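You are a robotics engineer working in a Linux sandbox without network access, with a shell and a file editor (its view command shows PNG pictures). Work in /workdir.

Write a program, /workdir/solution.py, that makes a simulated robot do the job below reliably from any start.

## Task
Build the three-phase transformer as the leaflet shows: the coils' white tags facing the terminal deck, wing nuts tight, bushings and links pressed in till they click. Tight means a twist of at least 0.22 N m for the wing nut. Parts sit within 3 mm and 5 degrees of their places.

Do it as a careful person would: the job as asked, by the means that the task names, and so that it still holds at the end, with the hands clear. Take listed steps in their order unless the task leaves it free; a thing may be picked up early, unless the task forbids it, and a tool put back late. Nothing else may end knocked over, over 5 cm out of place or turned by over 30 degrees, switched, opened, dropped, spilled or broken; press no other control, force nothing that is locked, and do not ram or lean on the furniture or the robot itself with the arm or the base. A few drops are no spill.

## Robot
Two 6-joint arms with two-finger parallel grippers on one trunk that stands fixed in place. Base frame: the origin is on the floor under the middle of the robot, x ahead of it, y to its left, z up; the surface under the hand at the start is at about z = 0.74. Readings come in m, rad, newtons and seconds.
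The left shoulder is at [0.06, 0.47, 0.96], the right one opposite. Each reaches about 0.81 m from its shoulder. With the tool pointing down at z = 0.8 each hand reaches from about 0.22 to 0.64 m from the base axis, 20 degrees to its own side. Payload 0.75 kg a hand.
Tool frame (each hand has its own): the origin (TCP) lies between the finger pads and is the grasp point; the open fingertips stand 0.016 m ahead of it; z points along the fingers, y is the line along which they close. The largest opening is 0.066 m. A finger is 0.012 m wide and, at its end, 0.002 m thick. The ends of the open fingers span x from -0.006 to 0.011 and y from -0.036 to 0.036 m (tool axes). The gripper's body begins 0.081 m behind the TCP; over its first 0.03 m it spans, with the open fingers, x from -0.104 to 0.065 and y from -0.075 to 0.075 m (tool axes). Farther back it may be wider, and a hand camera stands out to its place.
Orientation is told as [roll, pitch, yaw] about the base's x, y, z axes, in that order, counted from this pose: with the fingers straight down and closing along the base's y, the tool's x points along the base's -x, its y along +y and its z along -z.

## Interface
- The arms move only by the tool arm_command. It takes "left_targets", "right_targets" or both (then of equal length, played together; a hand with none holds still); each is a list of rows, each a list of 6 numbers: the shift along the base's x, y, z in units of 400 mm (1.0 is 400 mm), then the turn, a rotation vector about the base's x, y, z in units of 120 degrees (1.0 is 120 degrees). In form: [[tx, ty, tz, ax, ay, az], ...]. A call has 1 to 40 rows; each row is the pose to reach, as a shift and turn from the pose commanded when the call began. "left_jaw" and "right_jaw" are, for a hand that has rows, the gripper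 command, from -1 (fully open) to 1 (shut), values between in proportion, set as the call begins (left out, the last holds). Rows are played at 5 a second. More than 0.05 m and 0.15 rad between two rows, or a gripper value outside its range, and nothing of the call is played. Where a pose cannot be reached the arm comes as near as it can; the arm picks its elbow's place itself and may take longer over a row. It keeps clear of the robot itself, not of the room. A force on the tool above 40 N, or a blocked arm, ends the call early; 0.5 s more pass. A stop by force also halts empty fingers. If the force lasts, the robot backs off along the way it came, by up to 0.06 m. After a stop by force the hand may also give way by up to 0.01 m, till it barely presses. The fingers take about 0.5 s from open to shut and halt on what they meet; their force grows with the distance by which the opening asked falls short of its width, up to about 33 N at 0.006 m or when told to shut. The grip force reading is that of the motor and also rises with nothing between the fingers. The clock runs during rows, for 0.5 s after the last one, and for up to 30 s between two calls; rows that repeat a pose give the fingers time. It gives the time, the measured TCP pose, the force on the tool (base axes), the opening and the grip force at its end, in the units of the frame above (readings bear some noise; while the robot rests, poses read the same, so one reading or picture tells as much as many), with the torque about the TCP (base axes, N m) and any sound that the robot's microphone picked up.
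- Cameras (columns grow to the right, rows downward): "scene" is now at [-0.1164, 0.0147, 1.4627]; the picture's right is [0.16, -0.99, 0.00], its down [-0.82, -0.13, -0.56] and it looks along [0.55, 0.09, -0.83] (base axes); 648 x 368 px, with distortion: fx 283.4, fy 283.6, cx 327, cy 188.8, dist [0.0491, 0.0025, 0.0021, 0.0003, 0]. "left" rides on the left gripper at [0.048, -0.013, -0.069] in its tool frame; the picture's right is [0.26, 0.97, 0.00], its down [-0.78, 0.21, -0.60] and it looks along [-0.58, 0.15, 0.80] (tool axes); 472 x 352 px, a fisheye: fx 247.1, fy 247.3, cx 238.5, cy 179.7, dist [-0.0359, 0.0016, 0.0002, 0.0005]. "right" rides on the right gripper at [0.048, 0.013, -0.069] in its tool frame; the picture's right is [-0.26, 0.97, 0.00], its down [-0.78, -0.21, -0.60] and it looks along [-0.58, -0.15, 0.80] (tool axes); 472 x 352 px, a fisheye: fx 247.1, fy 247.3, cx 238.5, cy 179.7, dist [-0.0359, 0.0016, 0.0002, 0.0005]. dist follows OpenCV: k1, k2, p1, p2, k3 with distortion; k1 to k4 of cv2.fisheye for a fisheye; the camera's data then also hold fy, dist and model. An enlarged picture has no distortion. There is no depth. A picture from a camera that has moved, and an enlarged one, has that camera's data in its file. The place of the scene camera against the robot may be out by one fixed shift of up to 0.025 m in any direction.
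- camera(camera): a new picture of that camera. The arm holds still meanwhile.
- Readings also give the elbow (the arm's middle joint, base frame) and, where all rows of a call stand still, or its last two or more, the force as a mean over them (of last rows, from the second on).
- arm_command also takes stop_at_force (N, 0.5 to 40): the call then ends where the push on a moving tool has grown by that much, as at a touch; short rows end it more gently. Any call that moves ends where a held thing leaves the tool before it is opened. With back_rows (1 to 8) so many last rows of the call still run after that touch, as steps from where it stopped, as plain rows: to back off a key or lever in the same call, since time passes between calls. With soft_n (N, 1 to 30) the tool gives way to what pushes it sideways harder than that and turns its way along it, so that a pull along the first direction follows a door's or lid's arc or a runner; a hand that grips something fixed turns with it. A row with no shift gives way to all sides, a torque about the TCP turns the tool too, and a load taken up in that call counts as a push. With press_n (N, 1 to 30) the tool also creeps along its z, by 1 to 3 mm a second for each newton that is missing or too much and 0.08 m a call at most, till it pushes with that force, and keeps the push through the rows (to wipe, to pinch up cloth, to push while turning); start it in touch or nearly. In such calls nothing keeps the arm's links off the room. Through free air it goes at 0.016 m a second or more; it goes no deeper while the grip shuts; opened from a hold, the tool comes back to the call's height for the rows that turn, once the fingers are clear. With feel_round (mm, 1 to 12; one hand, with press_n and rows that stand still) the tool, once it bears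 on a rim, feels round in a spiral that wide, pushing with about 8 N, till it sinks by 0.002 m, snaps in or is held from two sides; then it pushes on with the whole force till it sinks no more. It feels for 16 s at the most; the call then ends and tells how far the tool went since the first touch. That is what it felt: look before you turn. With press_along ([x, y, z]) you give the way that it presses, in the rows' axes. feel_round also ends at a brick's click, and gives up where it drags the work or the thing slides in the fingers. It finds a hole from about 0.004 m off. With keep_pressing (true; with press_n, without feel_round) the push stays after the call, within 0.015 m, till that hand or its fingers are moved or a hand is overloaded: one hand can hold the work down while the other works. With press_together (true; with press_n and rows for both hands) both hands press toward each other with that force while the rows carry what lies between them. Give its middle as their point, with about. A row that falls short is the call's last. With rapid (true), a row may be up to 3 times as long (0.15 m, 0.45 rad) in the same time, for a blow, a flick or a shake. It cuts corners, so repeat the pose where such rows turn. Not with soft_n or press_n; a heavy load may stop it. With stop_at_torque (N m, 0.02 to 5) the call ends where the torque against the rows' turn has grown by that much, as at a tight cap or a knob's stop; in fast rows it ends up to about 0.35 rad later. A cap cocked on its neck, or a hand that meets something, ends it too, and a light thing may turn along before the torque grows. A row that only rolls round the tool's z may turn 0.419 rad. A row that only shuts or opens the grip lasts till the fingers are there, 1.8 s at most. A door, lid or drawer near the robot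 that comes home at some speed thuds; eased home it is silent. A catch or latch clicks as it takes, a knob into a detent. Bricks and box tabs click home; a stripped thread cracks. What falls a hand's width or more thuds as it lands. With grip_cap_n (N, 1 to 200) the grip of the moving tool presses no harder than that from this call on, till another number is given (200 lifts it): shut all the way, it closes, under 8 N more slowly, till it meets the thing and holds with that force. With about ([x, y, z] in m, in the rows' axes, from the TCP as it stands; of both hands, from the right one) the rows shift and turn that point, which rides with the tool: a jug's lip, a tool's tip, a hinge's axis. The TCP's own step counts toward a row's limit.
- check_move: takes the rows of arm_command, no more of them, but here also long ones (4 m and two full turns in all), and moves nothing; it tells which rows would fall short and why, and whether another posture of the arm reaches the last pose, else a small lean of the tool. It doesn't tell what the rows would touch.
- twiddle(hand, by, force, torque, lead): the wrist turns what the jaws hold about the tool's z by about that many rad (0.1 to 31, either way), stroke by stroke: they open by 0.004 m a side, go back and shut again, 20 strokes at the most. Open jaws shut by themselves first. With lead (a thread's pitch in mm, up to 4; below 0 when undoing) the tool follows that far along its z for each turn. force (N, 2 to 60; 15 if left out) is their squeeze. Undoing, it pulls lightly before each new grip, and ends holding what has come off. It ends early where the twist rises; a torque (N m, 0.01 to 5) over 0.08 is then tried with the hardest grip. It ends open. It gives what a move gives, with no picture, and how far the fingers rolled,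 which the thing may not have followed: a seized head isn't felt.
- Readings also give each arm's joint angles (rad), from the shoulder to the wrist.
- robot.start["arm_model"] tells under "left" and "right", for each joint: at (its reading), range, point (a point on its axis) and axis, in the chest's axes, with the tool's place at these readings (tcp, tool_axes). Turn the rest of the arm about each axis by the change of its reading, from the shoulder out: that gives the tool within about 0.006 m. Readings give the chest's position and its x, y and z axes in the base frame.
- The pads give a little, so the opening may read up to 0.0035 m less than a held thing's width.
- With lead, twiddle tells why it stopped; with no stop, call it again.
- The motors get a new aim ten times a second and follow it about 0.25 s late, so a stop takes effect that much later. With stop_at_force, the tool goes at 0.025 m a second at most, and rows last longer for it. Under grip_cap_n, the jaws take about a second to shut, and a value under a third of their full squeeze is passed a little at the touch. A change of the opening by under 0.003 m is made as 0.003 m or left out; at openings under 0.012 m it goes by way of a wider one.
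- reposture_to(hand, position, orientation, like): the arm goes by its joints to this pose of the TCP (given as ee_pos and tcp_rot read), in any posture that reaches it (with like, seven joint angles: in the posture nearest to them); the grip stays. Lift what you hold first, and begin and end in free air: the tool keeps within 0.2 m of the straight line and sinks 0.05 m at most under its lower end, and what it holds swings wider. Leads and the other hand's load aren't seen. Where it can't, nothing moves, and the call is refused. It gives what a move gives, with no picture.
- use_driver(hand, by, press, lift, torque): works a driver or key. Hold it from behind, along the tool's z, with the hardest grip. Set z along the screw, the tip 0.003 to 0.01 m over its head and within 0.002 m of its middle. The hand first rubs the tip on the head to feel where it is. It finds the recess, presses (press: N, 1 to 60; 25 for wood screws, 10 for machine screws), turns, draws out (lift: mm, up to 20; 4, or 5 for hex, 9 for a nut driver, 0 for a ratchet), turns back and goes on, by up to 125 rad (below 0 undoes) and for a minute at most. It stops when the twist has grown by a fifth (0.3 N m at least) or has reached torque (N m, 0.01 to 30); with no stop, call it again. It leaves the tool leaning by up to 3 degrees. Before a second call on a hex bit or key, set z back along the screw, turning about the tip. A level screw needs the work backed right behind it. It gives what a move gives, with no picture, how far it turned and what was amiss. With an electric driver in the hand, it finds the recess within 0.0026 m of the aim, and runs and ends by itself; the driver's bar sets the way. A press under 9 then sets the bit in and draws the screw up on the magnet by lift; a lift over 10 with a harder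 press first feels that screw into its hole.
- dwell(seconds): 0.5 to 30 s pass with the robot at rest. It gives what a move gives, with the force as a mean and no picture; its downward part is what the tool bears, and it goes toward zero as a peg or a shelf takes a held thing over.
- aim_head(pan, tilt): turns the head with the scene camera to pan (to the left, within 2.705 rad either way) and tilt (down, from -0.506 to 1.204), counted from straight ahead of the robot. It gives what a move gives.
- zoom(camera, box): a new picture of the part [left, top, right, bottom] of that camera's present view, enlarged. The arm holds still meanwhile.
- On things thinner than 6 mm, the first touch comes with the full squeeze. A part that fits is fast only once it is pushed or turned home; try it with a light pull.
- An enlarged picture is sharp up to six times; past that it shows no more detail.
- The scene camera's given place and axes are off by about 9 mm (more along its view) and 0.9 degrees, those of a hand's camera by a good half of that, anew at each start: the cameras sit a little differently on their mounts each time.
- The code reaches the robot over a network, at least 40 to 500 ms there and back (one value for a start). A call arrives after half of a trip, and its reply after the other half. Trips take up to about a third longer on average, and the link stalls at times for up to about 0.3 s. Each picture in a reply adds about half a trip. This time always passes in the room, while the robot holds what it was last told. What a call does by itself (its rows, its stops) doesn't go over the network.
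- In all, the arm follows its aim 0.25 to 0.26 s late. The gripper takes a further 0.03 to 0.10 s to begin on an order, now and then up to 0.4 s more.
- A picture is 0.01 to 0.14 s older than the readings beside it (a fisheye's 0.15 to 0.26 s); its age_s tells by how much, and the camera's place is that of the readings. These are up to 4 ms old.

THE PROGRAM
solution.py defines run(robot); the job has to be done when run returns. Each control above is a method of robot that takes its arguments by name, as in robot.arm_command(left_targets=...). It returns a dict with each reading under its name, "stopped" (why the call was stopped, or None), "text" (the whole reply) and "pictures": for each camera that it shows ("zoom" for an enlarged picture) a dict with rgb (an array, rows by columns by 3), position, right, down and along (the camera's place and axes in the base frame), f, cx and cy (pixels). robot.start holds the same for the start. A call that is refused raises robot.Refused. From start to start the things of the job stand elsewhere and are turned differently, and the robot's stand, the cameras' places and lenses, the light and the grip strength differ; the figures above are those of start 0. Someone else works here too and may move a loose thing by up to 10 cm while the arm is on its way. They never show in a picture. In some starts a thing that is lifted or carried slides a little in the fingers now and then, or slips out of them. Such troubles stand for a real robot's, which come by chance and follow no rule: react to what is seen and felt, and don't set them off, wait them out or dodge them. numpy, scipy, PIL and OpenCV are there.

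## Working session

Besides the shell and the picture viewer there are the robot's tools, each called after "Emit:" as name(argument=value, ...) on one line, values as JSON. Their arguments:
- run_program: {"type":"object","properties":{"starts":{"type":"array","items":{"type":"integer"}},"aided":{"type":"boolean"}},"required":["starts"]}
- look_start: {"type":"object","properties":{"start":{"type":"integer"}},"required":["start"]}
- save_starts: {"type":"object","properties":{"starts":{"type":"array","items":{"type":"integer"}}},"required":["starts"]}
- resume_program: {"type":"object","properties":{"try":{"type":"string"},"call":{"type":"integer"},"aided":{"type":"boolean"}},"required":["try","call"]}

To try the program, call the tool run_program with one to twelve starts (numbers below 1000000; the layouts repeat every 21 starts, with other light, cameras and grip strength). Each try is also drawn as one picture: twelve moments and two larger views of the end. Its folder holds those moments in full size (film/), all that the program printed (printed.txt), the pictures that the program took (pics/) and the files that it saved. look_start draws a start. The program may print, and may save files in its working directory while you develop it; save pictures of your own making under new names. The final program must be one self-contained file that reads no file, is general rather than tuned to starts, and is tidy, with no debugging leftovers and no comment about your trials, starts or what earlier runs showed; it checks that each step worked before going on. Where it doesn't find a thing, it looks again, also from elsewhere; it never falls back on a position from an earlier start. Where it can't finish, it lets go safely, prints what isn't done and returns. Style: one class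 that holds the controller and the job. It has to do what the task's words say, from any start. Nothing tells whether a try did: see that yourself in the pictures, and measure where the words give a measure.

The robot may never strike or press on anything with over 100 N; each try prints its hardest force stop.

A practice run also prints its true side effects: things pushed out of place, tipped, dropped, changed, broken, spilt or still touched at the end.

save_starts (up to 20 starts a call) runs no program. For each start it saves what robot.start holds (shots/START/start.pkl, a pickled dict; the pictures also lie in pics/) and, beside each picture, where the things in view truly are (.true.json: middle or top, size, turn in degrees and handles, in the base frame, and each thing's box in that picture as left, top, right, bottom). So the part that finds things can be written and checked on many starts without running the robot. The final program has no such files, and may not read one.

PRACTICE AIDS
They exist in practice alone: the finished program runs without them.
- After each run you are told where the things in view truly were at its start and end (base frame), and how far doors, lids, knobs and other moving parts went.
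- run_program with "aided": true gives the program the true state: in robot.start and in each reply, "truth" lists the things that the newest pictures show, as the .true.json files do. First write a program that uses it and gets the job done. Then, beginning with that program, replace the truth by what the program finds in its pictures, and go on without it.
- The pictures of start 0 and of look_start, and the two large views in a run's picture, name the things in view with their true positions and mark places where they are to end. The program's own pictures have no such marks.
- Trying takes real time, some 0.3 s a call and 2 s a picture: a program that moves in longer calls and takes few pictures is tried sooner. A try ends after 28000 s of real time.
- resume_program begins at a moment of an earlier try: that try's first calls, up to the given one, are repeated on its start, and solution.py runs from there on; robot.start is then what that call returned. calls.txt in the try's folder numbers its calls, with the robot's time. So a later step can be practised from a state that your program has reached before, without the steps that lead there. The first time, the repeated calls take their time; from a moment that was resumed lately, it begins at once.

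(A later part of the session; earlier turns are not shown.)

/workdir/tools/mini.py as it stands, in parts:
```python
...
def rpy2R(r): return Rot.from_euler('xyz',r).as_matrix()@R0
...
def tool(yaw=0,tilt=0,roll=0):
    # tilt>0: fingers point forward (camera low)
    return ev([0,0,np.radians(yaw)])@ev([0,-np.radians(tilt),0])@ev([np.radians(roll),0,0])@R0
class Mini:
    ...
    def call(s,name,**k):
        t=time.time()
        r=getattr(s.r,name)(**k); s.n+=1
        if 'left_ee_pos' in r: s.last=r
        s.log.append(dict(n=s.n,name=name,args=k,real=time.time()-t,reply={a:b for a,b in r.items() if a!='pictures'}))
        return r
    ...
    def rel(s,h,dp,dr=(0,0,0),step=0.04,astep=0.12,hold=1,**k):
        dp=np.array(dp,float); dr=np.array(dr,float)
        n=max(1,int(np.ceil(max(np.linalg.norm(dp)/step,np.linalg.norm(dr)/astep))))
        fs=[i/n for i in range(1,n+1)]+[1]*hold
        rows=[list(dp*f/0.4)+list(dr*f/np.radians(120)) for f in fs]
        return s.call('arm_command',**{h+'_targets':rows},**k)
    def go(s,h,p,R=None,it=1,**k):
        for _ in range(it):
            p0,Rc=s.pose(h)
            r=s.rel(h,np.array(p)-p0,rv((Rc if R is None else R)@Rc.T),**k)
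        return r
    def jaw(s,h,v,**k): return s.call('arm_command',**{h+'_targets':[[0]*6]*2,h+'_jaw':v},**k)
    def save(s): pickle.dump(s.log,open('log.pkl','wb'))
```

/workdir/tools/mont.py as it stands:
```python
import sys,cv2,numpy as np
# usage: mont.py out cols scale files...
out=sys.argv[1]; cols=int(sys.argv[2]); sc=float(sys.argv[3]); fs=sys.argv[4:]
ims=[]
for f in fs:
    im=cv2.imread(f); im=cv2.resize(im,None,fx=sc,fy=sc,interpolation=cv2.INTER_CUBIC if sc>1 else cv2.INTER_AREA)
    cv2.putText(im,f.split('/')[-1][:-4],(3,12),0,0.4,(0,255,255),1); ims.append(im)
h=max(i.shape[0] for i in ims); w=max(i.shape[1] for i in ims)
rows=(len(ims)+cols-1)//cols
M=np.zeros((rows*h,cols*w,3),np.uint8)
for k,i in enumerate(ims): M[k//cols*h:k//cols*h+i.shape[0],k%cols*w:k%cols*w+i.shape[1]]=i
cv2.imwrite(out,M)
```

View /workdir/v/b.png

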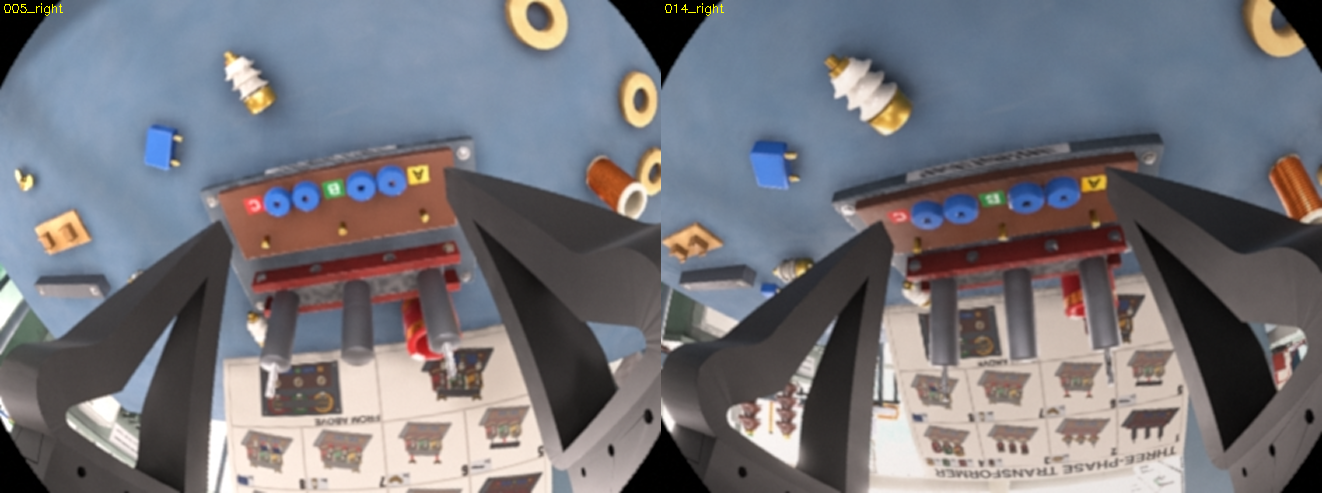

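```bash
cd /workdir; cat > tools/ba0.py <<'E'
import numpy as np, json, cv2
from scipy.optimize import least_squares
from scipy.spatial.transform import Rotation as Rot
def cam(f):
    d=json.load(open(f)); R=np.array([d['right'],d['down'],d['along']]).T
    u,_,v=np.linalg.svd(R); return dict(p=np.array(d['position']),R=u@v,f=d['f'],c=np.array([d['cx'],d['cy']]))
V={}
V['s']=(cam('runs/003_start0/pics/008_zoom.json'),dict(bBL=(174,125),bBR=(471,156),bFL=(155,262),bFR=(473,299),dBL=(182,190),dBR=(459,221),dFL=(172,265),dFR=(459,296),s0=(249,247),s1=(285,251),s2=(350,259),s3=(385,264),A=(216,251),B=(315,263),C=(415,274),p0=(222,204),p1=(319,215),p2=(419,227),l1=(344,65),t0=(245,18),t2=(459,40),pFL=(139,275),pFR=(488,314),pBL=(163,116),rL=(186,146),rR=(463,175)))
P='runs/004_start0/pics/'
V['a']=(cam(P+'006_zoom.json'),dict(bBL=(398,331),bFL=(399,177),bFR=(89,239),dBR=(132,309),dFL=(384,177),dFR=(97,231),s0=(305,219),s1=(268,226),s2=(204,238),s3=(170,245),A=(338,208),B=(237,227),C=(143,245),p0=(344,261),p1=(247,276),p2=(157,292),l1=(265,423),t0=(385,459),pFL=(415,159),pFR=(73,226),rL=(389,303),rR=(141,338)))
o=np.array([0,472])
V['b']=(cam(P+'020_zoom.json'),{k:np.array(v)-o for k,v in dict(bFR=(171,619),bFL=(399,788),dFR=(192,625),dBR=(136,706),dBL=(337,833),s3=(241,698),s2=(269,718),s1=(316,751),s0=(340,769),C=(214,673),B=(292,730),p2=(184,718),p1=(262,768),p0=(328,812),l1=(207,896),t2=(97,901),pFR=(165,594),rR=(112,737),rL=(312,853)).items()})
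o=np.array([472,472])
V['c']=(cam(P+'024_zoom.json'),{k:np.array(v)-o for k,v in dict(bFR=(778,630),bBR=(560,662),dFR=(791,651),dBR=(678,663),dBL=(712,848),s3=(769,730),s2=(769,757),s1=(770,795),s0=(770,816),C=(766,695),B=(767,771),p2=(715,713),p1=(725,785),p0=(732,836),t2=(598,882),l1=(637,888),pFR=(793,607),rR=(642,672)).items()})
o=np.array([944,472])
V['d']=(cam(P+'029_zoom.json'),{k:np.array(v)-o for k,v in dict(bFL=(1344,512),bFR=(978,631),dFL=(1324,505),dFR=(986,620),dBR=(1042,718),dBL=(1333,639),s0=(1231,575),s1=(1187,589),s2=(1111,612),s3=(1072,624),A=(1271,559),B=(1149,597),C=(1042,631),p0=(1283,628),p1=(1168,660),p2=(1064,690),l1=(1199,828),t0=(1349,849),t2=(1070,900),pFR=(957,617)).items()})
o=np.array([944,0])
V['e']=(cam(P+'015_zoom.json'),{k:np.array(v)-o for k,v in dict(bFL=(1379,180),bFR=(998,248),s0=(1263,233),s1=(1218,241),s2=(1141,254),s3=(1102,261),B=(1179,238),C=(1067,257),p0=(1300,266),p1=(1191,284),p2=(1091,298),pFR=(975,240),pFL=(1404,155)).items()})
names=sorted({k for c,o in V.values() for k in o})
def proj(c,X,dw=np.zeros(6)):
    R=Rot.from_rotvec(dw[:3]).as_matrix()@c['R']; q=(X-c['p']-dw[3:])@R; return q[:2]/q[2]*c['f']+c['c']
X0=[]
for n in names:
    c,o=V['s']; d=c['R']@np.append((np.array(o[n])-c['c'])/c['f'],1); X0.append(c['p']+d*(0.78-c['p'][2])/d[2])
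keys=list(V)[1:]
def res(x):
    X=dict(zip(names,x[:3*len(names)].reshape(-1,3))); W=dict(zip(keys,x[3*len(names):].reshape(-1,6))); r=[]
    for k,(c,o) in V.items():
        for n,u in o.items(): r+=list(proj(c,X[n],W.get(k,np.zeros(6)))-u)
    for k in keys: r+=list(W[k][:3]/0.1)+list(W[k][3:]/0.02)
    r.append((X['pFL'][2]+X['pFR'][2])/2/0.001-748)
    return r
s=least_squares(res,np.r_[np.ravel(X0),np.zeros(6*len(keys))],loss='soft_l1')
X=dict(zip(names,s.x[:3*len(names)].reshape(-1,3))); print('rms',np.std(s.fun))
for k,w in zip(keys,s.x[3*len(names):].reshape(-1,6)): print(k,np.degrees(w[:3]).round(1),(w[3:]*1000).round(1))
ey=X['bFL']-X['bFR']; ey/=np.linalg.norm(ey); ex=X['bBL']+X['bBR']-X['bFL']-X['bFR']; ex-=ey*(ex@ey); ex/=np.linalg.norm(ex); ez=np.cross(ex,ey)
print(ex,ey,ez,X['l1'],X['t0'],X['t2'])
O=X['l1']-ez*((X['l1']-X['pFL'])@ez+0.008)
for n in names: print(n,((X[n]-O)@np.array([ex,ey,ez]).T*1000).round(1),end='; ')
E
python3 tools/ba0.py
python3 - <<'E'
import pickle,numpy as np
for s in range(4):
    d=pickle.load(open(f'shots/{s}/start.pkl','rb'))
    for h in ('left','right'):
        m=d['arm_model'][h]; P=np.array(m['point']); print(s,h,P[1],[round(np.linalg.norm(P[i]-P[j]),4) for i,j in((1,3),(3,4),(3,5),(5,6))],np.linalg.norm(P[5]-m['tcp']).round(4))
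    for h in ('left','right'):
        from scipy.spatial.transform import Rotation as Rot
        R=Rot.from_euler('xyz',d[h+'_tcp_rot']).as_matrix()@np.diag([-1.,1,-1]); p=d['pictures'][h]
        print('   cam',h,(R.T@(p['position']-d[h+'_ee_pos'])).round(4),(R.T@p['along']).round(3),(R.T@p['right']).round(3),p['f'],p['fy'],p['cx'],p['cy'],p['dist'])
E
```

```text
rms 1.2264090592131613
a [-2.6 -0.2  2.5] [ 4.6  8.4 -5. ]
b [-1.3 -0.4  2.9] [ 4.   4.2 -2.6]
c [-1.1  0.4  3.7] [ 9.9  9.9 -1.1]
d [-1.8 -0.2  2.3] [-0.   1.2 -4.2]
e [-2.7  0.1  1.7] [14.3  4.6 -3.1]
[0.99971156 0.0157478  0.01813289] [-0.01592329  0.99982737  0.00957481] [-0.01797897 -0.00986078  0.99978974] [ 0.57443721 -0.06788969  0.84958367] [5.79811851e-01 7.57407897e-04 8.76440219e-01] [ 0.57393619 -0.13520222  0.88233276]
A [-97.1  67.4  20.2]; B [-97.3  -0.4  21.1]; C [-97.1 -68.9  20.4]; bBL [ 25.  107.3  11.4]; bBR [  25.1 -109.8   14.8]; bFL [-106.7  107.3   13.1]; bFR [-106.7 -109.5   13.1]; dBL [-44.1  96.3  19.9]; dBR [-43.7 -99.1  19. ]; dFL [-113.4   96.1   20.3]; dFR [-112.8  -97.6   19.4]; l1 [ -0.   -0.  108.2]; p0 [-62.9  66.9  30.4]; p1 [-63.2  -0.5  30.8]; p2 [-62.7 -68.5  30.5]; pBL [  5.  115.7  39.4]; pFL [-115.3  118.1    8. ]; pFR [-115.9 -119.9    9.5]; rL [-14.6  96.5  23.8]; rR [ -17.4 -100.6   26.8]; s0 [-97.4  45.6  28.6]; s1 [-97.3  21.2  28.1]; s2 [-97.5 -22.5  28.7]; s3 [-97.5 -46.5  28.5]; t0 [  6.9  68.8 134.3]; t2 [ -1.  -67.  141.6]; 0 left [0.06 0.47 0.  ] [np.float64(0.3059), np.float64(0.2), np.float64(0.3), np.float64(0.1048)] 0.1997
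0 right [ 0.06 -0.47  0.  ] [np.float64(0.3058), np.float64(0.2), np.float64(0.3), np.float64(0.1047)] 0.1997
   cam left [ 0.0485 -0.0131 -0.0701] [-0.578  0.154  0.801] [ 0.257  0.967 -0.001] 247.1 247.3 238.5 179.7 [-0.0359  0.0016  0.0002  0.0005]
   cam right [ 0.0488  0.0119 -0.0687] [-0.578 -0.152  0.802] [-0.255  0.967 -0.001] 247.1 247.3 238.5 179.7 [-0.0359  0.0016  0.0002  0.0005]
1 left [0.06 0.47 0.  ] [np.float64(0.3058), np.float64(0.2), np.float64(0.3001), np.float64(0.1048)] 0.1997
1 right [ 0.06 -0.47  0.  ] [np.float64(0.3058), np.float64(0.2), np.float64(0.3), np.float64(0.1047)] 0.1997
   cam left [ 0.0471 -0.0124 -0.0701] [-0.576  0.152  0.803] [0.257 0.966 0.002] 247.1 247.3 238.5 179.7 [-0.0359  0.0016  0.0002  0.0005]
   cam right [ 0.0469  0.0127 -0.0687] [-0.578 -0.154  0.801] [-0.256  0.967  0.001] 247.1 247.3 238.5 179.7 [-0.0359  0.0016  0.0002  0.0005]
2 left [0.06 0.47 0.  ] [np.float64(0.3059), np.float64(0.2), np.float64(0.3001), np.float64(0.1047)] 0.1997
2 right [ 0.06 -0.47  0.  ] [np.float64(0.3058), np.float64(0.2), np.float64(0.3), np.float64(0.1047)] 0.1997
   cam left [ 0.0478 -0.012  -0.0698] [-0.576  0.153  0.803] [ 0.257  0.966 -0.   ] 247.1 247.3 238.5 179.7 [-0.0359  0.0016  0.0002  0.0005]
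   cam right [ 0.0478  0.0136 -0.069 ] [-0.577 -0.151  0.803] [-0.254  0.967 -0.001] 247.1 247.3 238.5 179.7 [-0.0359  0.0016  0.0002  0.0005]
3 left [0.06 0.47 0.  ] [np.float64(0.3058), np.float64(0.2), np.float64(0.3), np.float64(0.1047)] 0.1997
3 right [ 0.06 -0.47  0.  ] [np.float64(0.3059), np.float64(0.2001), np.float64(0.3), np.float64(0.1047)] 0.1997
   cam left [ 0.0485 -0.0125 -0.0703] [-0.576  0.154  0.803] [0.258 0.966 0.   ] 247.1 247.3 238.5 179.7 [-0.0359  0.0016  0.0002  0.0005]
   cam right [ 0.0493  0.0133 -0.0685] [-0.578 -0.153  0.801] [-0.255  0.967  0.   ] 247.1 247.3 238.5 179.7 [-0.0359  0.0016  0.0002  0.0005]
```

```bash
cd /workdir; mkdir -p src
cat > src/kin.py <<'E'
import numpy as np
from scipy.spatial.transform import Rotation

# ---------------------------------------------------------------- frames

X, Y, Z = np.eye(3)
DOWN = np.diag([-1.0, 1.0, -1.0])


def turn(vector):
    return Rotation.from_rotvec(vector).as_matrix()


def turn_of(matrix):
    return Rotation.from_matrix(matrix[:3, :3]).as_rotvec()


def spin(axis, angle):
    c, s = np.cos(angle), np.sin(angle)
    i, j = (axis + 1) % 3, (axis + 2) % 3
    m = np.eye(3)
    m[i, i], m[i, j], m[j, i], m[j, j] = c, -s, s, c
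    return m


def pose(position=(0, 0, 0), rotation=None):
    m = np.eye(4)
    m[:3, 3] = position
    if rotation is not None:
        m[:3, :3] = rotation
    return m


def inverse(m):
    return pose(-m[:3, :3].T @ m[:3, 3], m[:3, :3].T)


def apply(m, points):
    return np.asarray(points) @ m[:3, :3].T + m[:3, 3]


def unit(v):
    return v / np.maximum(np.linalg.norm(v, axis=-1, keepdims=True), 1e-12)


def wrap(angle):
    return (angle + np.pi) % (2 * np.pi) - np.pi


def aimed(yaw, tilt):
    """Tool axes for fingers that lean by tilt from straight down toward the heading yaw."""
    return spin(2, yaw) @ spin(1, -tilt) @ DOWN


# ---------------------------------------------------------------- arms

SIDE = {"left": -1.0, "right": 1.0}
SHOULDER = {"left": np.array([0.06, 0.47, 0.96]), "right": np.array([0.06, -0.47, 0.96])}
UPPER, ELBOW_SET, FOREARM, HAND = 0.30585, 0.19595, 0.3, 0.1997
LOW = np.array([-3.054, -1.815, 0.035, -3.054, -1.833, -3.054])
HIGH = np.array([3.054, 1.222, 3.107, 3.054, 2.199, 3.054])


def chain(hand, q):
    """Tool pose, and a point and the direction of each joint's axis."""
    s, start = SIDE[hand], SHOULDER[hand]
    r1 = spin(2, s * q[0])
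    elbow = start + r1 @ spin(1, q[1] + ELBOW_SET) @ Z * UPPER
    r3 = r1 @ spin(1, q[1] + q[2])
    wrist = elbow + r3[:, 2] * FOREARM
    r4 = r3 @ spin(2, s * q[3])
    r6 = r4 @ spin(1, q[4]) @ spin(2, s * q[5])
    points = np.array([start, start, elbow, wrist, wrist, wrist])
    axes = np.array([s * Z, r1[:, 1], r1[:, 1], s * r3[:, 2], r4[:, 1], s * r6[:, 2]])
    return pose(wrist + r6[:, 2] * HAND, r6), points, axes


def solve_arm(hand, tool):
    """Joint angles with the elbow up and the wrist bent forward; None beyond reach."""
    s = SIDE[hand]
    v = tool[:3, 3] - tool[:3, 2] * HAND - SHOULDER[hand]
    far = np.linalg.norm(v)
    bend = (far ** 2 - UPPER ** 2 - FOREARM ** 2) / (2 * UPPER * FOREARM)
    if abs(bend) >= 1:
        return None
    bend = np.arccos(bend)
    heading = np.arctan2(v[1], v[0])
    lean = np.arccos(v[2] / far) - np.arctan2(FOREARM * np.sin(bend), UPPER + FOREARM * np.cos(bend))
    m = (spin(2, heading) @ spin(1, lean + bend)).T @ tool[:3, :3]
    return np.array([s * heading, lean - ELBOW_SET, bend + ELBOW_SET, s * np.arctan2(m[1, 2], m[0, 2]),
                     np.arccos(np.clip(m[2, 2], -1, 1)), s * np.arctan2(m[2, 1], -m[2, 0])])
E
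python3 - <<'E'
import sys,pickle; sys.path[:0]=['src','tools']
from kin import *; from mini import rpy2R
L=pickle.load(open('runs/004_start0/log.pkl','rb'))
for l in L[:22:3]:
    r=l['reply']
    for h in ('left','right'):
        if h+'_ee_pos' not in r: continue
        q=np.delete(r[h+'_joint angles'],2); T,_,_=chain(h,q); M=pose(r[h+'_ee_pos'],rpy2R(r[h+'_tcp_rot']))
        print(h,((T-M)[:3,3]*1000).round(1),np.degrees(turn_of(T@inverse(M))).round(2),(solve_arm(h,M)-q).round(3))
E
cat src/kin.py tools/mini.py > solution.py; cat >> solution.py <<'E'
def ok(h,p,R):
    q=solve_arm(h,pose(p,R))
    return q is not None and q[2]>0.5 and (q>LOW+0.08).all() and (q<HIGH-0.08).all() and q[4]>0.25
def project(c,P):
    q=(np.array(P)-c['position'])@np.array([c['right'],c['down'],c['along']]).T
    if c.get('model')=='fisheye':
        r=np.hypot(q[0],q[1]); t=np.arctan2(r,q[2]); t=t*(1+c['dist'][0]*t*t); return q[:2]/r*t*c['f']+[c['cx'],c['cy']]
    u=q[:2]/q[2]; return u*(1+c['dist'][0]*(u@u))*c['f']+[c['cx'],c['cy']]
def run(robot):
    m=Mini(robot); shots=[]
    def shot(tag,cam,box=None):
        r=m.call('camera',camera=cam) if box is None else m.call('zoom',camera=cam,box=[float(b) for b in box])
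        p=r['pictures'][cam if box is None else 'zoom']
        shots.append(dict(tag=tag,cam=cam,pic=p,state={k:v for k,v in m.last.items() if k not in('pictures','text')})); return p
    sc=robot.start['pictures']['scene']
    m.go('left',[0.3,0.45,1.0],tool())
    # the gripper, seen from the scene camera
    for yaw,tilt,j in [(0,0,-1),(0,40,-1),(90,40,-1),(90,40,1),(90,0,1),(45,60,0),(0,70,0)]:
        p=np.array([0.3,-0.1,1.05]); R=tool(yaw,tilt)
        if yaw==90 and tilt==40: p=np.array([0.25,-0.0,1.05])
        print(yaw,tilt,ok('right',p,R))
        if not ok('right',p,R): continue
        m.go('right',p,R,right_jaw=j); u=project(sc,p-R[:,2]*0.07)
        shot('grip','scene',[max(0,u[0]-80),max(0,u[1]-55),u[0]+80,u[1]+55])
    m.go('right',[0.3,-0.2,1.0],tool(30,0))
    for j in (-1,-0.5,0,0.5,1):
        for h in('left','right'):
            m.jaw(h,j); m.jaw(h,j); shot('fing',h); shot('fingz',h,[118,70,358,290])
    m.jaw('left',-1); m.jaw('right',-1)
    # parts
    tr=robot.start['truth']
    def view(h,tag,target,yaw,tilt,dist,half):
        R=tool(yaw,tilt); s=SIDE[h]
        p=np.array(target)-R@(np.array([-0.58,-0.15*s,0.80])*dist)-R@np.array([0.048,0.013*s,-0.069])
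        if not ok(h,p,R): print('no',tag,yaw,tilt); return
        cur=m.pose(h)[0]
        if np.linalg.norm(cur[:2]-p[:2])>0.02:
            m.rel(h,[0,0,max(0,0.93-cur[2])],hold=0); m.go(h,[p[0],p[1],max(p[2],0.93)],R,hold=0)
        m.go(h,p,R,stop_at_force=30) if False else m.go(h,p,R)
        c=shot(tag+'_full',h); u=project(c,target)
        shot(tag,h,[u[0]-half,u[1]-half,u[0]+half,u[1]+half])
    for i,half,views in [(12,75,[(0,-25),(60,0),(100,30)]),(15,60,[(-40,-30),(50,-30),(50,15),(140,0)]),(14,65,[(0,0),(60,0),(-17,25)]),(13,60,[(0,20),(40,20)])]:
        t=tr[i]
        for yaw,tilt in views: view('right',t['name'],t['centre'],yaw,tilt,0.16,half)
    for yaw,tilt in [(0,-30),(60,0)]: view('right','link2',[0.385,-0.215,0.747],yaw,tilt,0.16,65)
    for yaw,tilt in [(0,-30),(0,15),(70,0)]: view('right','yoke',tr[9]['centre'],yaw,tilt,0.2,125)
    view('right','yokehole',[0.534,-0.412,0.76],0,-25,0.13,50)
    view('right','rest',[0.42,-0.43,0.75],0,0,0.2,100)
    m.go('right',[0.3,-0.35,1.0],tool())
    for i,half,views in [(3,80,[(-40,-30),(-40,15)]),(7,80,[(0,-30),(0,15)]),(5,80,[(0,-20),(0,20),(-60,10)]),(2,80,[(-40,15),(-10,30)])]:
        t=tr[i]
        for yaw,tilt in views: view('left',t['name'],t['centre'],yaw,tilt,0.2,half)
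    pickle.dump(shots,open('shots.pkl','wb')); m.save()
    print([l['reply']['stopped'] for l in m.log if l['reply']['stopped']])
E
```

```text
left [-0.2  0.1 -0. ] [-0.02  0.1  -0.1 ] [ 0.001 -0.     0.    -0.001 -0.001  0.002]
right [-0.  -0.3 -0.2] [ 0.01  0.06 -0.08] [ 0.001  0.001 -0.001 -0.001  0.    -0.001]
left [-0.3  0.   0.1] [ 0.03 -0.02 -0.1 ] [-0.001  0.001 -0.001  0.001 -0.     0.001]
right [-0.1  0.1 -0.1] [-0.03  0.03  0.  ] [-0.    -0.003  0.006 -0.    -0.004 -0.001]
left [-0.2 -0.1  0.2] [ 0.03 -0.02 -0.1 ] [-0.001  0.001  0.     0.001 -0.001  0.001]
right [ 0.5  0.4 -0.2] [0.09 0.   0.03] [ 0.001 -0.001  0.001 -0.001  0.002  0.001]
left [ 0.2 -0.2  0.3] [ 0.03 -0.02 -0.1 ] [-0.001 -0.001  0.002  0.001 -0.001  0.001]
right [-0.2  0.  -0.4] [-0.05  0.04 -0.03] [-0.    -0.    -0.001  0.001  0.    -0.001]
left [-0.1 -0.1 -0.4] [ 0.07  0.09 -0.1 ] [-0.001 -0.001 -0.     0.001 -0.001  0.001]
right [-0.1 -0.2 -0.3] [0.   0.13 0.09] [ 0.001 -0.002  0.003 -0.002 -0.003  0.002]
```

Emit:
run_program(starts=[0], aided=true)

```text
start 0: the program ran to its end; ended at 232 s after 199 calls; force stops 0; side effects: none; picture: runs/005_start0/film.png
truly, at the start (base frame, m): end ring middle [0.421, 0.236, 0.745], turned 22.0 degrees; inner coil middle [0.503, 0.188, 0.772], turned 63.0 degrees; yellow outer coil middle [0.601, 0.123, 0.768], turned -165.0 degrees; end ring middle [0.351, 0.111, 0.745], turned 70.0 degrees; inner coil middle [0.625, 0.268, 0.772], turned 170.0 degrees; green outer coil middle [0.544, 0.402, 0.768], turned -27.0 degrees; end ring middle [0.505, 0.278, 0.745], turned -84.0 degrees; inner coil middle [0.452, 0.415, 0.772], turned -179.0 degrees; red outer coil middle [0.641, -0.012, 0.768], turned 44.0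 degrees; top yoke middle [0.526, -0.48, 0.75], turned 83.0 degrees; plug-in bushing middle [0.629, -0.204, 0.753], turned -85.0 degrees; plug-in bushing middle [0.537, -0.317, 0.753], turned 82.0 degrees; plug-in bushing middle [0.37, -0.125, 0.753], turned 18.0 degrees; wing nut middle [0.623, -0.274, 0.748], turned -82.0 degrees; star link middle [0.598, -0.411, 0.747], turned -17.0 degrees; wing nut middle [0.362, -0.442, 0.748], turned -126.0 degrees
truly, at the end (base frame, m): end ring middle [0.421, 0.236, 0.745], turned 22.0 degrees; inner coil middle [0.503, 0.188, 0.772], turned 63.0 degrees; yellow outer coil middle [0.601, 0.123, 0.768], turned -165.0 degrees; end ring middle [0.351, 0.111, 0.745], turned 70.0 degrees; inner coil middle [0.625, 0.268, 0.772], turned 170.0 degrees; green outer coil middle [0.544, 0.402, 0.768], turned -27.0 degrees; end ring middle [0.505, 0.278, 0.745], turned -84.0 degrees; inner coil middle [0.452, 0.415, 0.772], turned -179.0 degrees; red outer coil middle [0.641, -0.012, 0.768], turned 44.0 degrees; top yoke middle [0.526, -0.48, 0.75], turned 83.0 degrees; plug-in bushing middle [0.629, -0.204, 0.753], turned -85.0 degrees; plug-in bushing middle [0.537, -0.317, 0.753], turned 82.0 degrees; plug-in bushing middle [0.37, -0.125, 0.753], turned 18.0 degrees; wing nut middle [0.623, -0.274, 0.748], turned -82.0 degrees; star link middle [0.598, -0.411, 0.747], turned -17.0 degrees; wing nut middle [0.362, -0.442, 0.748], turned -126.0 degrees
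0 0 True
0 40 True
90 40 True
90 40 True
90 0 True
45 60 True
0 70 True
[]
```

```bash
cd /workdir; cat > tools/sm.py <<'E'
import pickle,cv2,numpy as np
def mont(ims,cols,out,labels=None,sc=1):
    ims=[np.ascontiguousarray(i[:,:,::-1]) for i in ims]
    if sc!=1: ims=[cv2.resize(i,None,fx=sc,fy=sc,interpolation=cv2.INTER_AREA if sc<1 else cv2.INTER_CUBIC) for i in ims]
    h=max(i.shape[0] for i in ims); w=max(i.shape[1] for i in ims); rows=(len(ims)+cols-1)//cols
    M=np.zeros((rows*h,cols*w,3),np.uint8)
    for k,i in enumerate(ims):
        if labels: cv2.putText(i,str(labels[k]),(3,12),0,0.45,(0,255,255),1)
        M[k//cols*h:k//cols*h+i.shape[0],k%cols*w:k%cols*w+i.shape[1]]=i
    cv2.imwrite(out,M)
E
python3 - <<'E'
import sys; sys.path[:0]=['tools']
from sm import *
S=pickle.load(open('runs/005_start0/shots.pkl','rb'))
print([(i,s['tag']) for i,s in enumerate(S) if not s['tag'].endswith('full')])
ix=[i for i,s in enumerate(S) if s['tag']=='grip'][:6]; mont([S[i]['pic']['rgb'] for i in ix],2,'v/a.png',ix)
ix=[i for i,s in enumerate(S) if s['tag'] in('plug-in bushing','wing nut','star link','link2')][:12]; mont([S[i]['pic']['rgb'] for i in ix],4,'v/b.png',ix,0.8)
E
```

```text
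[(0, 'grip'), (1, 'grip'), (2, 'grip'), (3, 'grip'), (4, 'grip'), (5, 'grip'), (6, 'grip'), (7, 'fing'), (8, 'fingz'), (9, 'fing'), (10, 'fingz'), (11, 'fing'), (12, 'fingz'), (13, 'fing'), (14, 'fingz'), (15, 'fing'), (16, 'fingz'), (17, 'fing'), (18, 'fingz'), (19, 'fing'), (20, 'fingz'), (21, 'fing'), (22, 'fingz'), (23, 'fing'), (24, 'fingz'), (25, 'fing'), (26, 'fingz'), (28, 'plug-in bushing'), (30, 'plug-in bushing'), (32, 'plug-in bushing'), (34, 'wing nut'), (36, 'wing nut'), (38, 'wing nut'), (40, 'wing nut'), (42, 'star link'), (44, 'star link'), (46, 'star link'), (48, 'wing nut'), (50, 'wing nut'), (52, 'link2'), (54, 'link2'), (56, 'yoke'), (58, 'yoke'), (60, 'yoke'), (62, 'yokehole'), (64, 'rest'), (66, 'end ring'), (68, 'end ring'), (70, 'inner coil'), (72, 'inner coil'), (74, 'green outer coil'), (76, 'green outer coil'), (78, 'green outer coil'), (80, 'yellow outer coil'), (82, 'yellow outer coil')]
```

View /workdir/v/a.png

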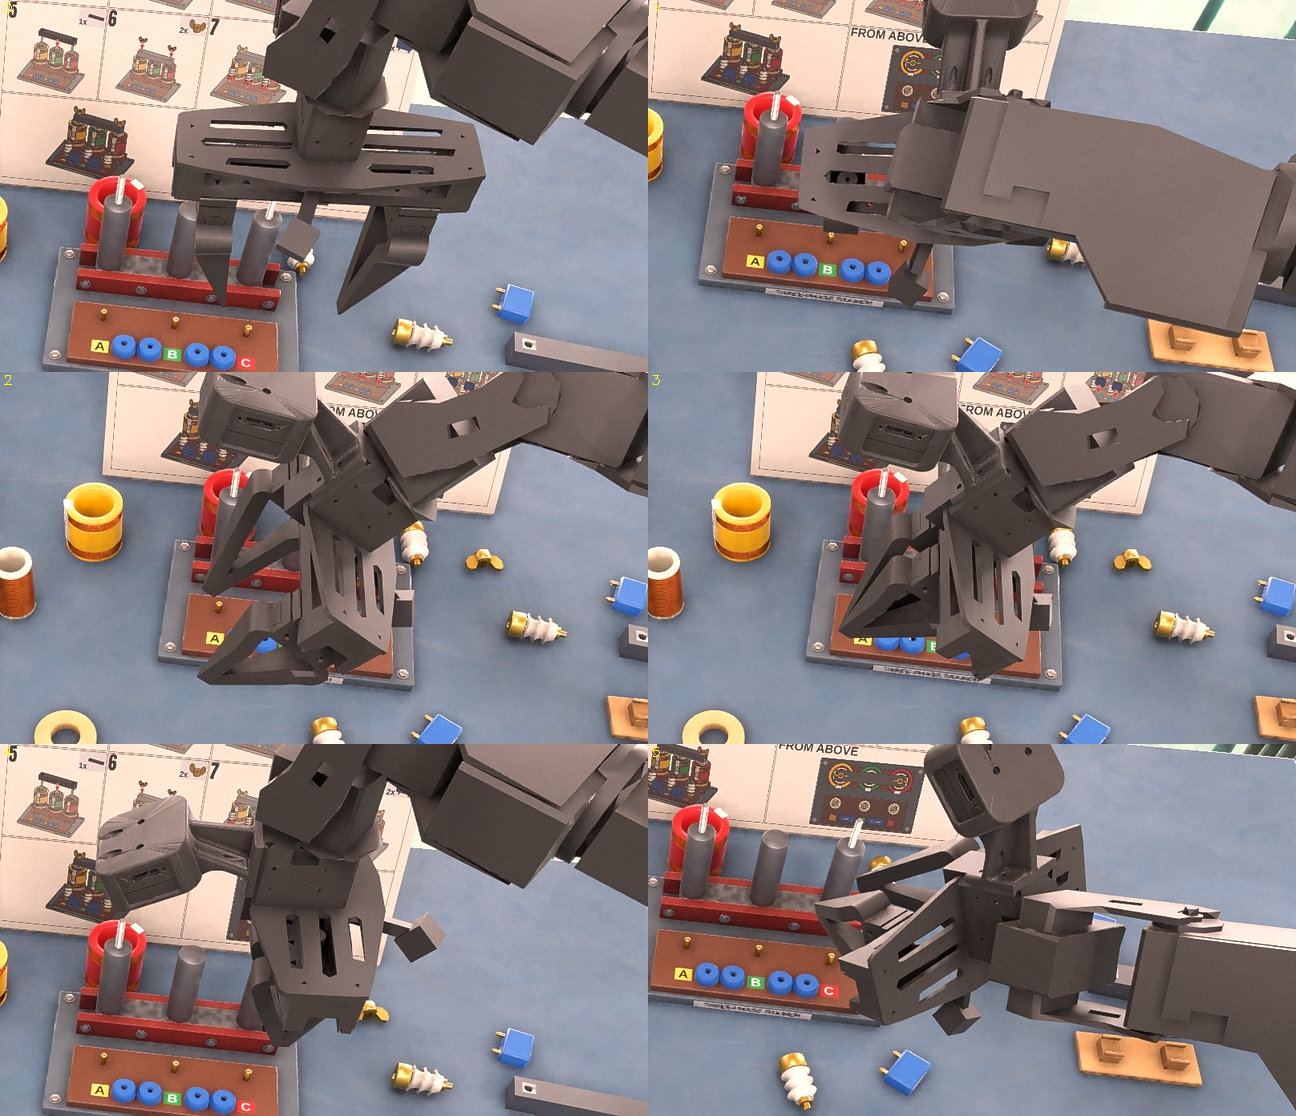

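View /workdir/v/b.png

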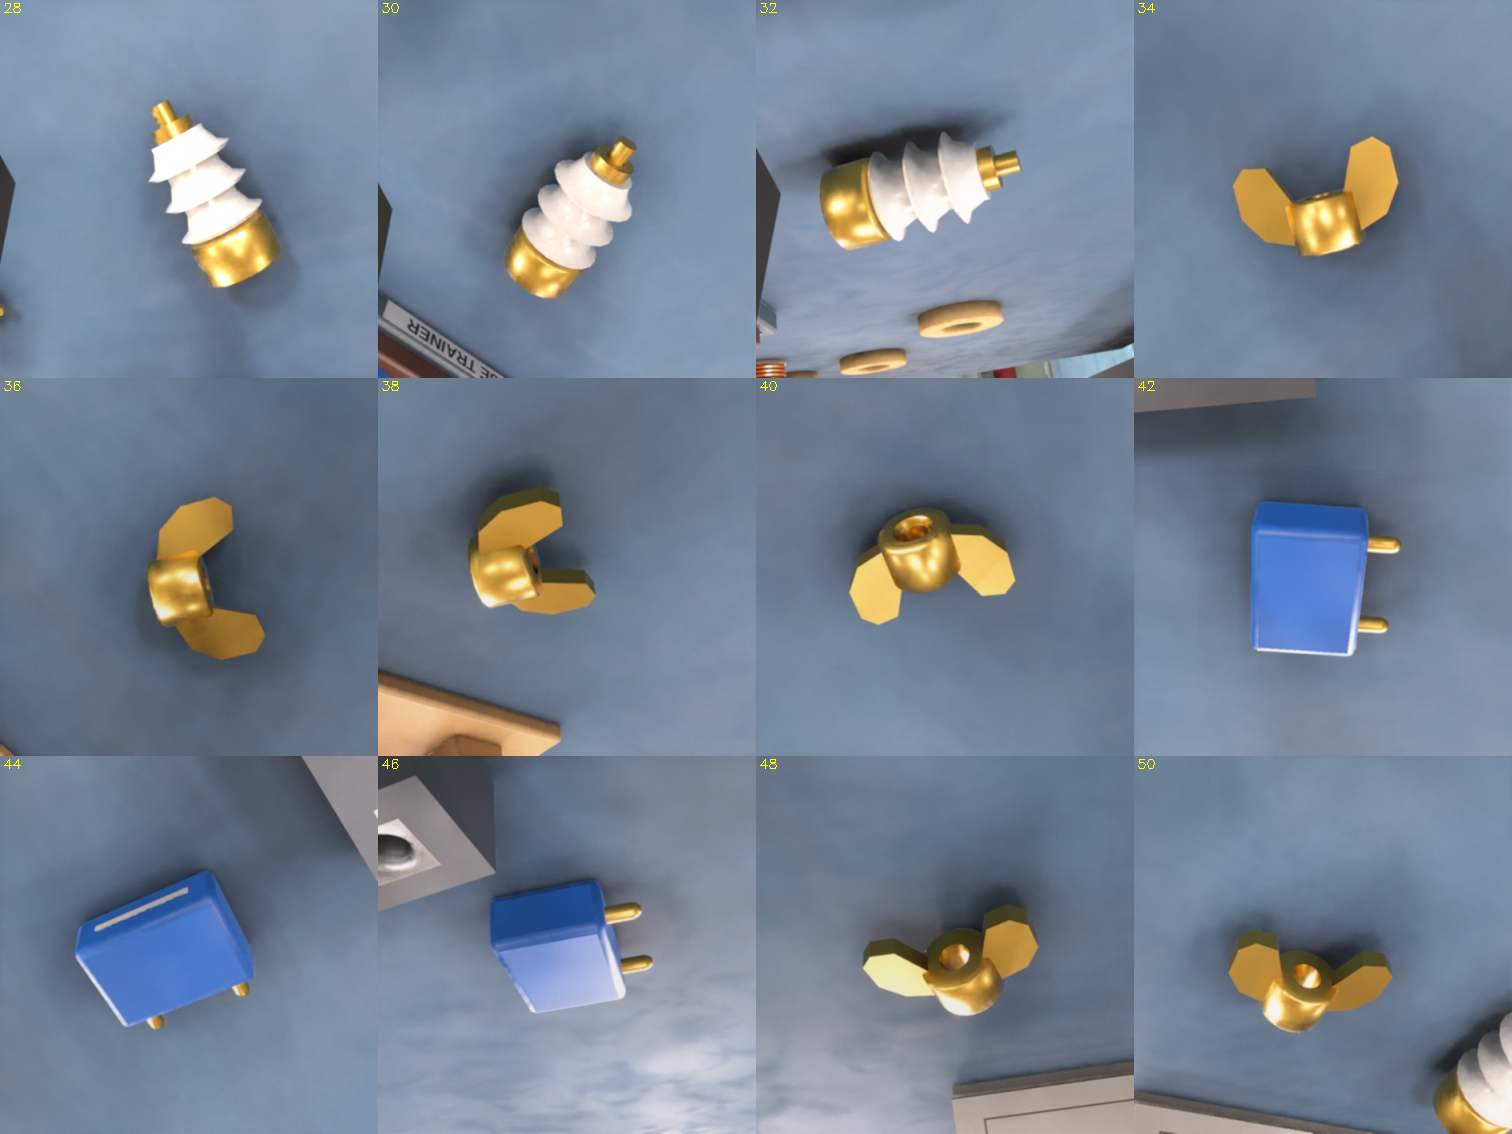

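```bash
cd /workdir; python3 - <<'E'
import sys; sys.path[:0]=['tools']
from sm import *
S=pickle.load(open('runs/005_start0/shots.pkl','rb'))
ix=[56,60,62,64,66,68,70,72,74,76,78,80]; mont([S[i]['pic']['rgb'] for i in ix],4,'v/a.png',ix,0.8)
ix=[9,17,25,10,18,26]; mont([S[i]['pic']['rgb'] for i in ix],3,'v/b.png',[(i,S[i]['state']['right_width']) for i in ix],1)
print([(s['state']['left_width'],s['state']['right_width']) for s in S[7:27:2]])
E
```

```text
[(0.0659, 0.033), (0.0659, 0.0659), (0.05, 0.0659), (0.05, 0.05), (0.033, 0.05), (0.033, 0.033), (0.0169, 0.033), (0.0169, 0.016), (0.0, 0.016), (0.0, 0.0)]
```

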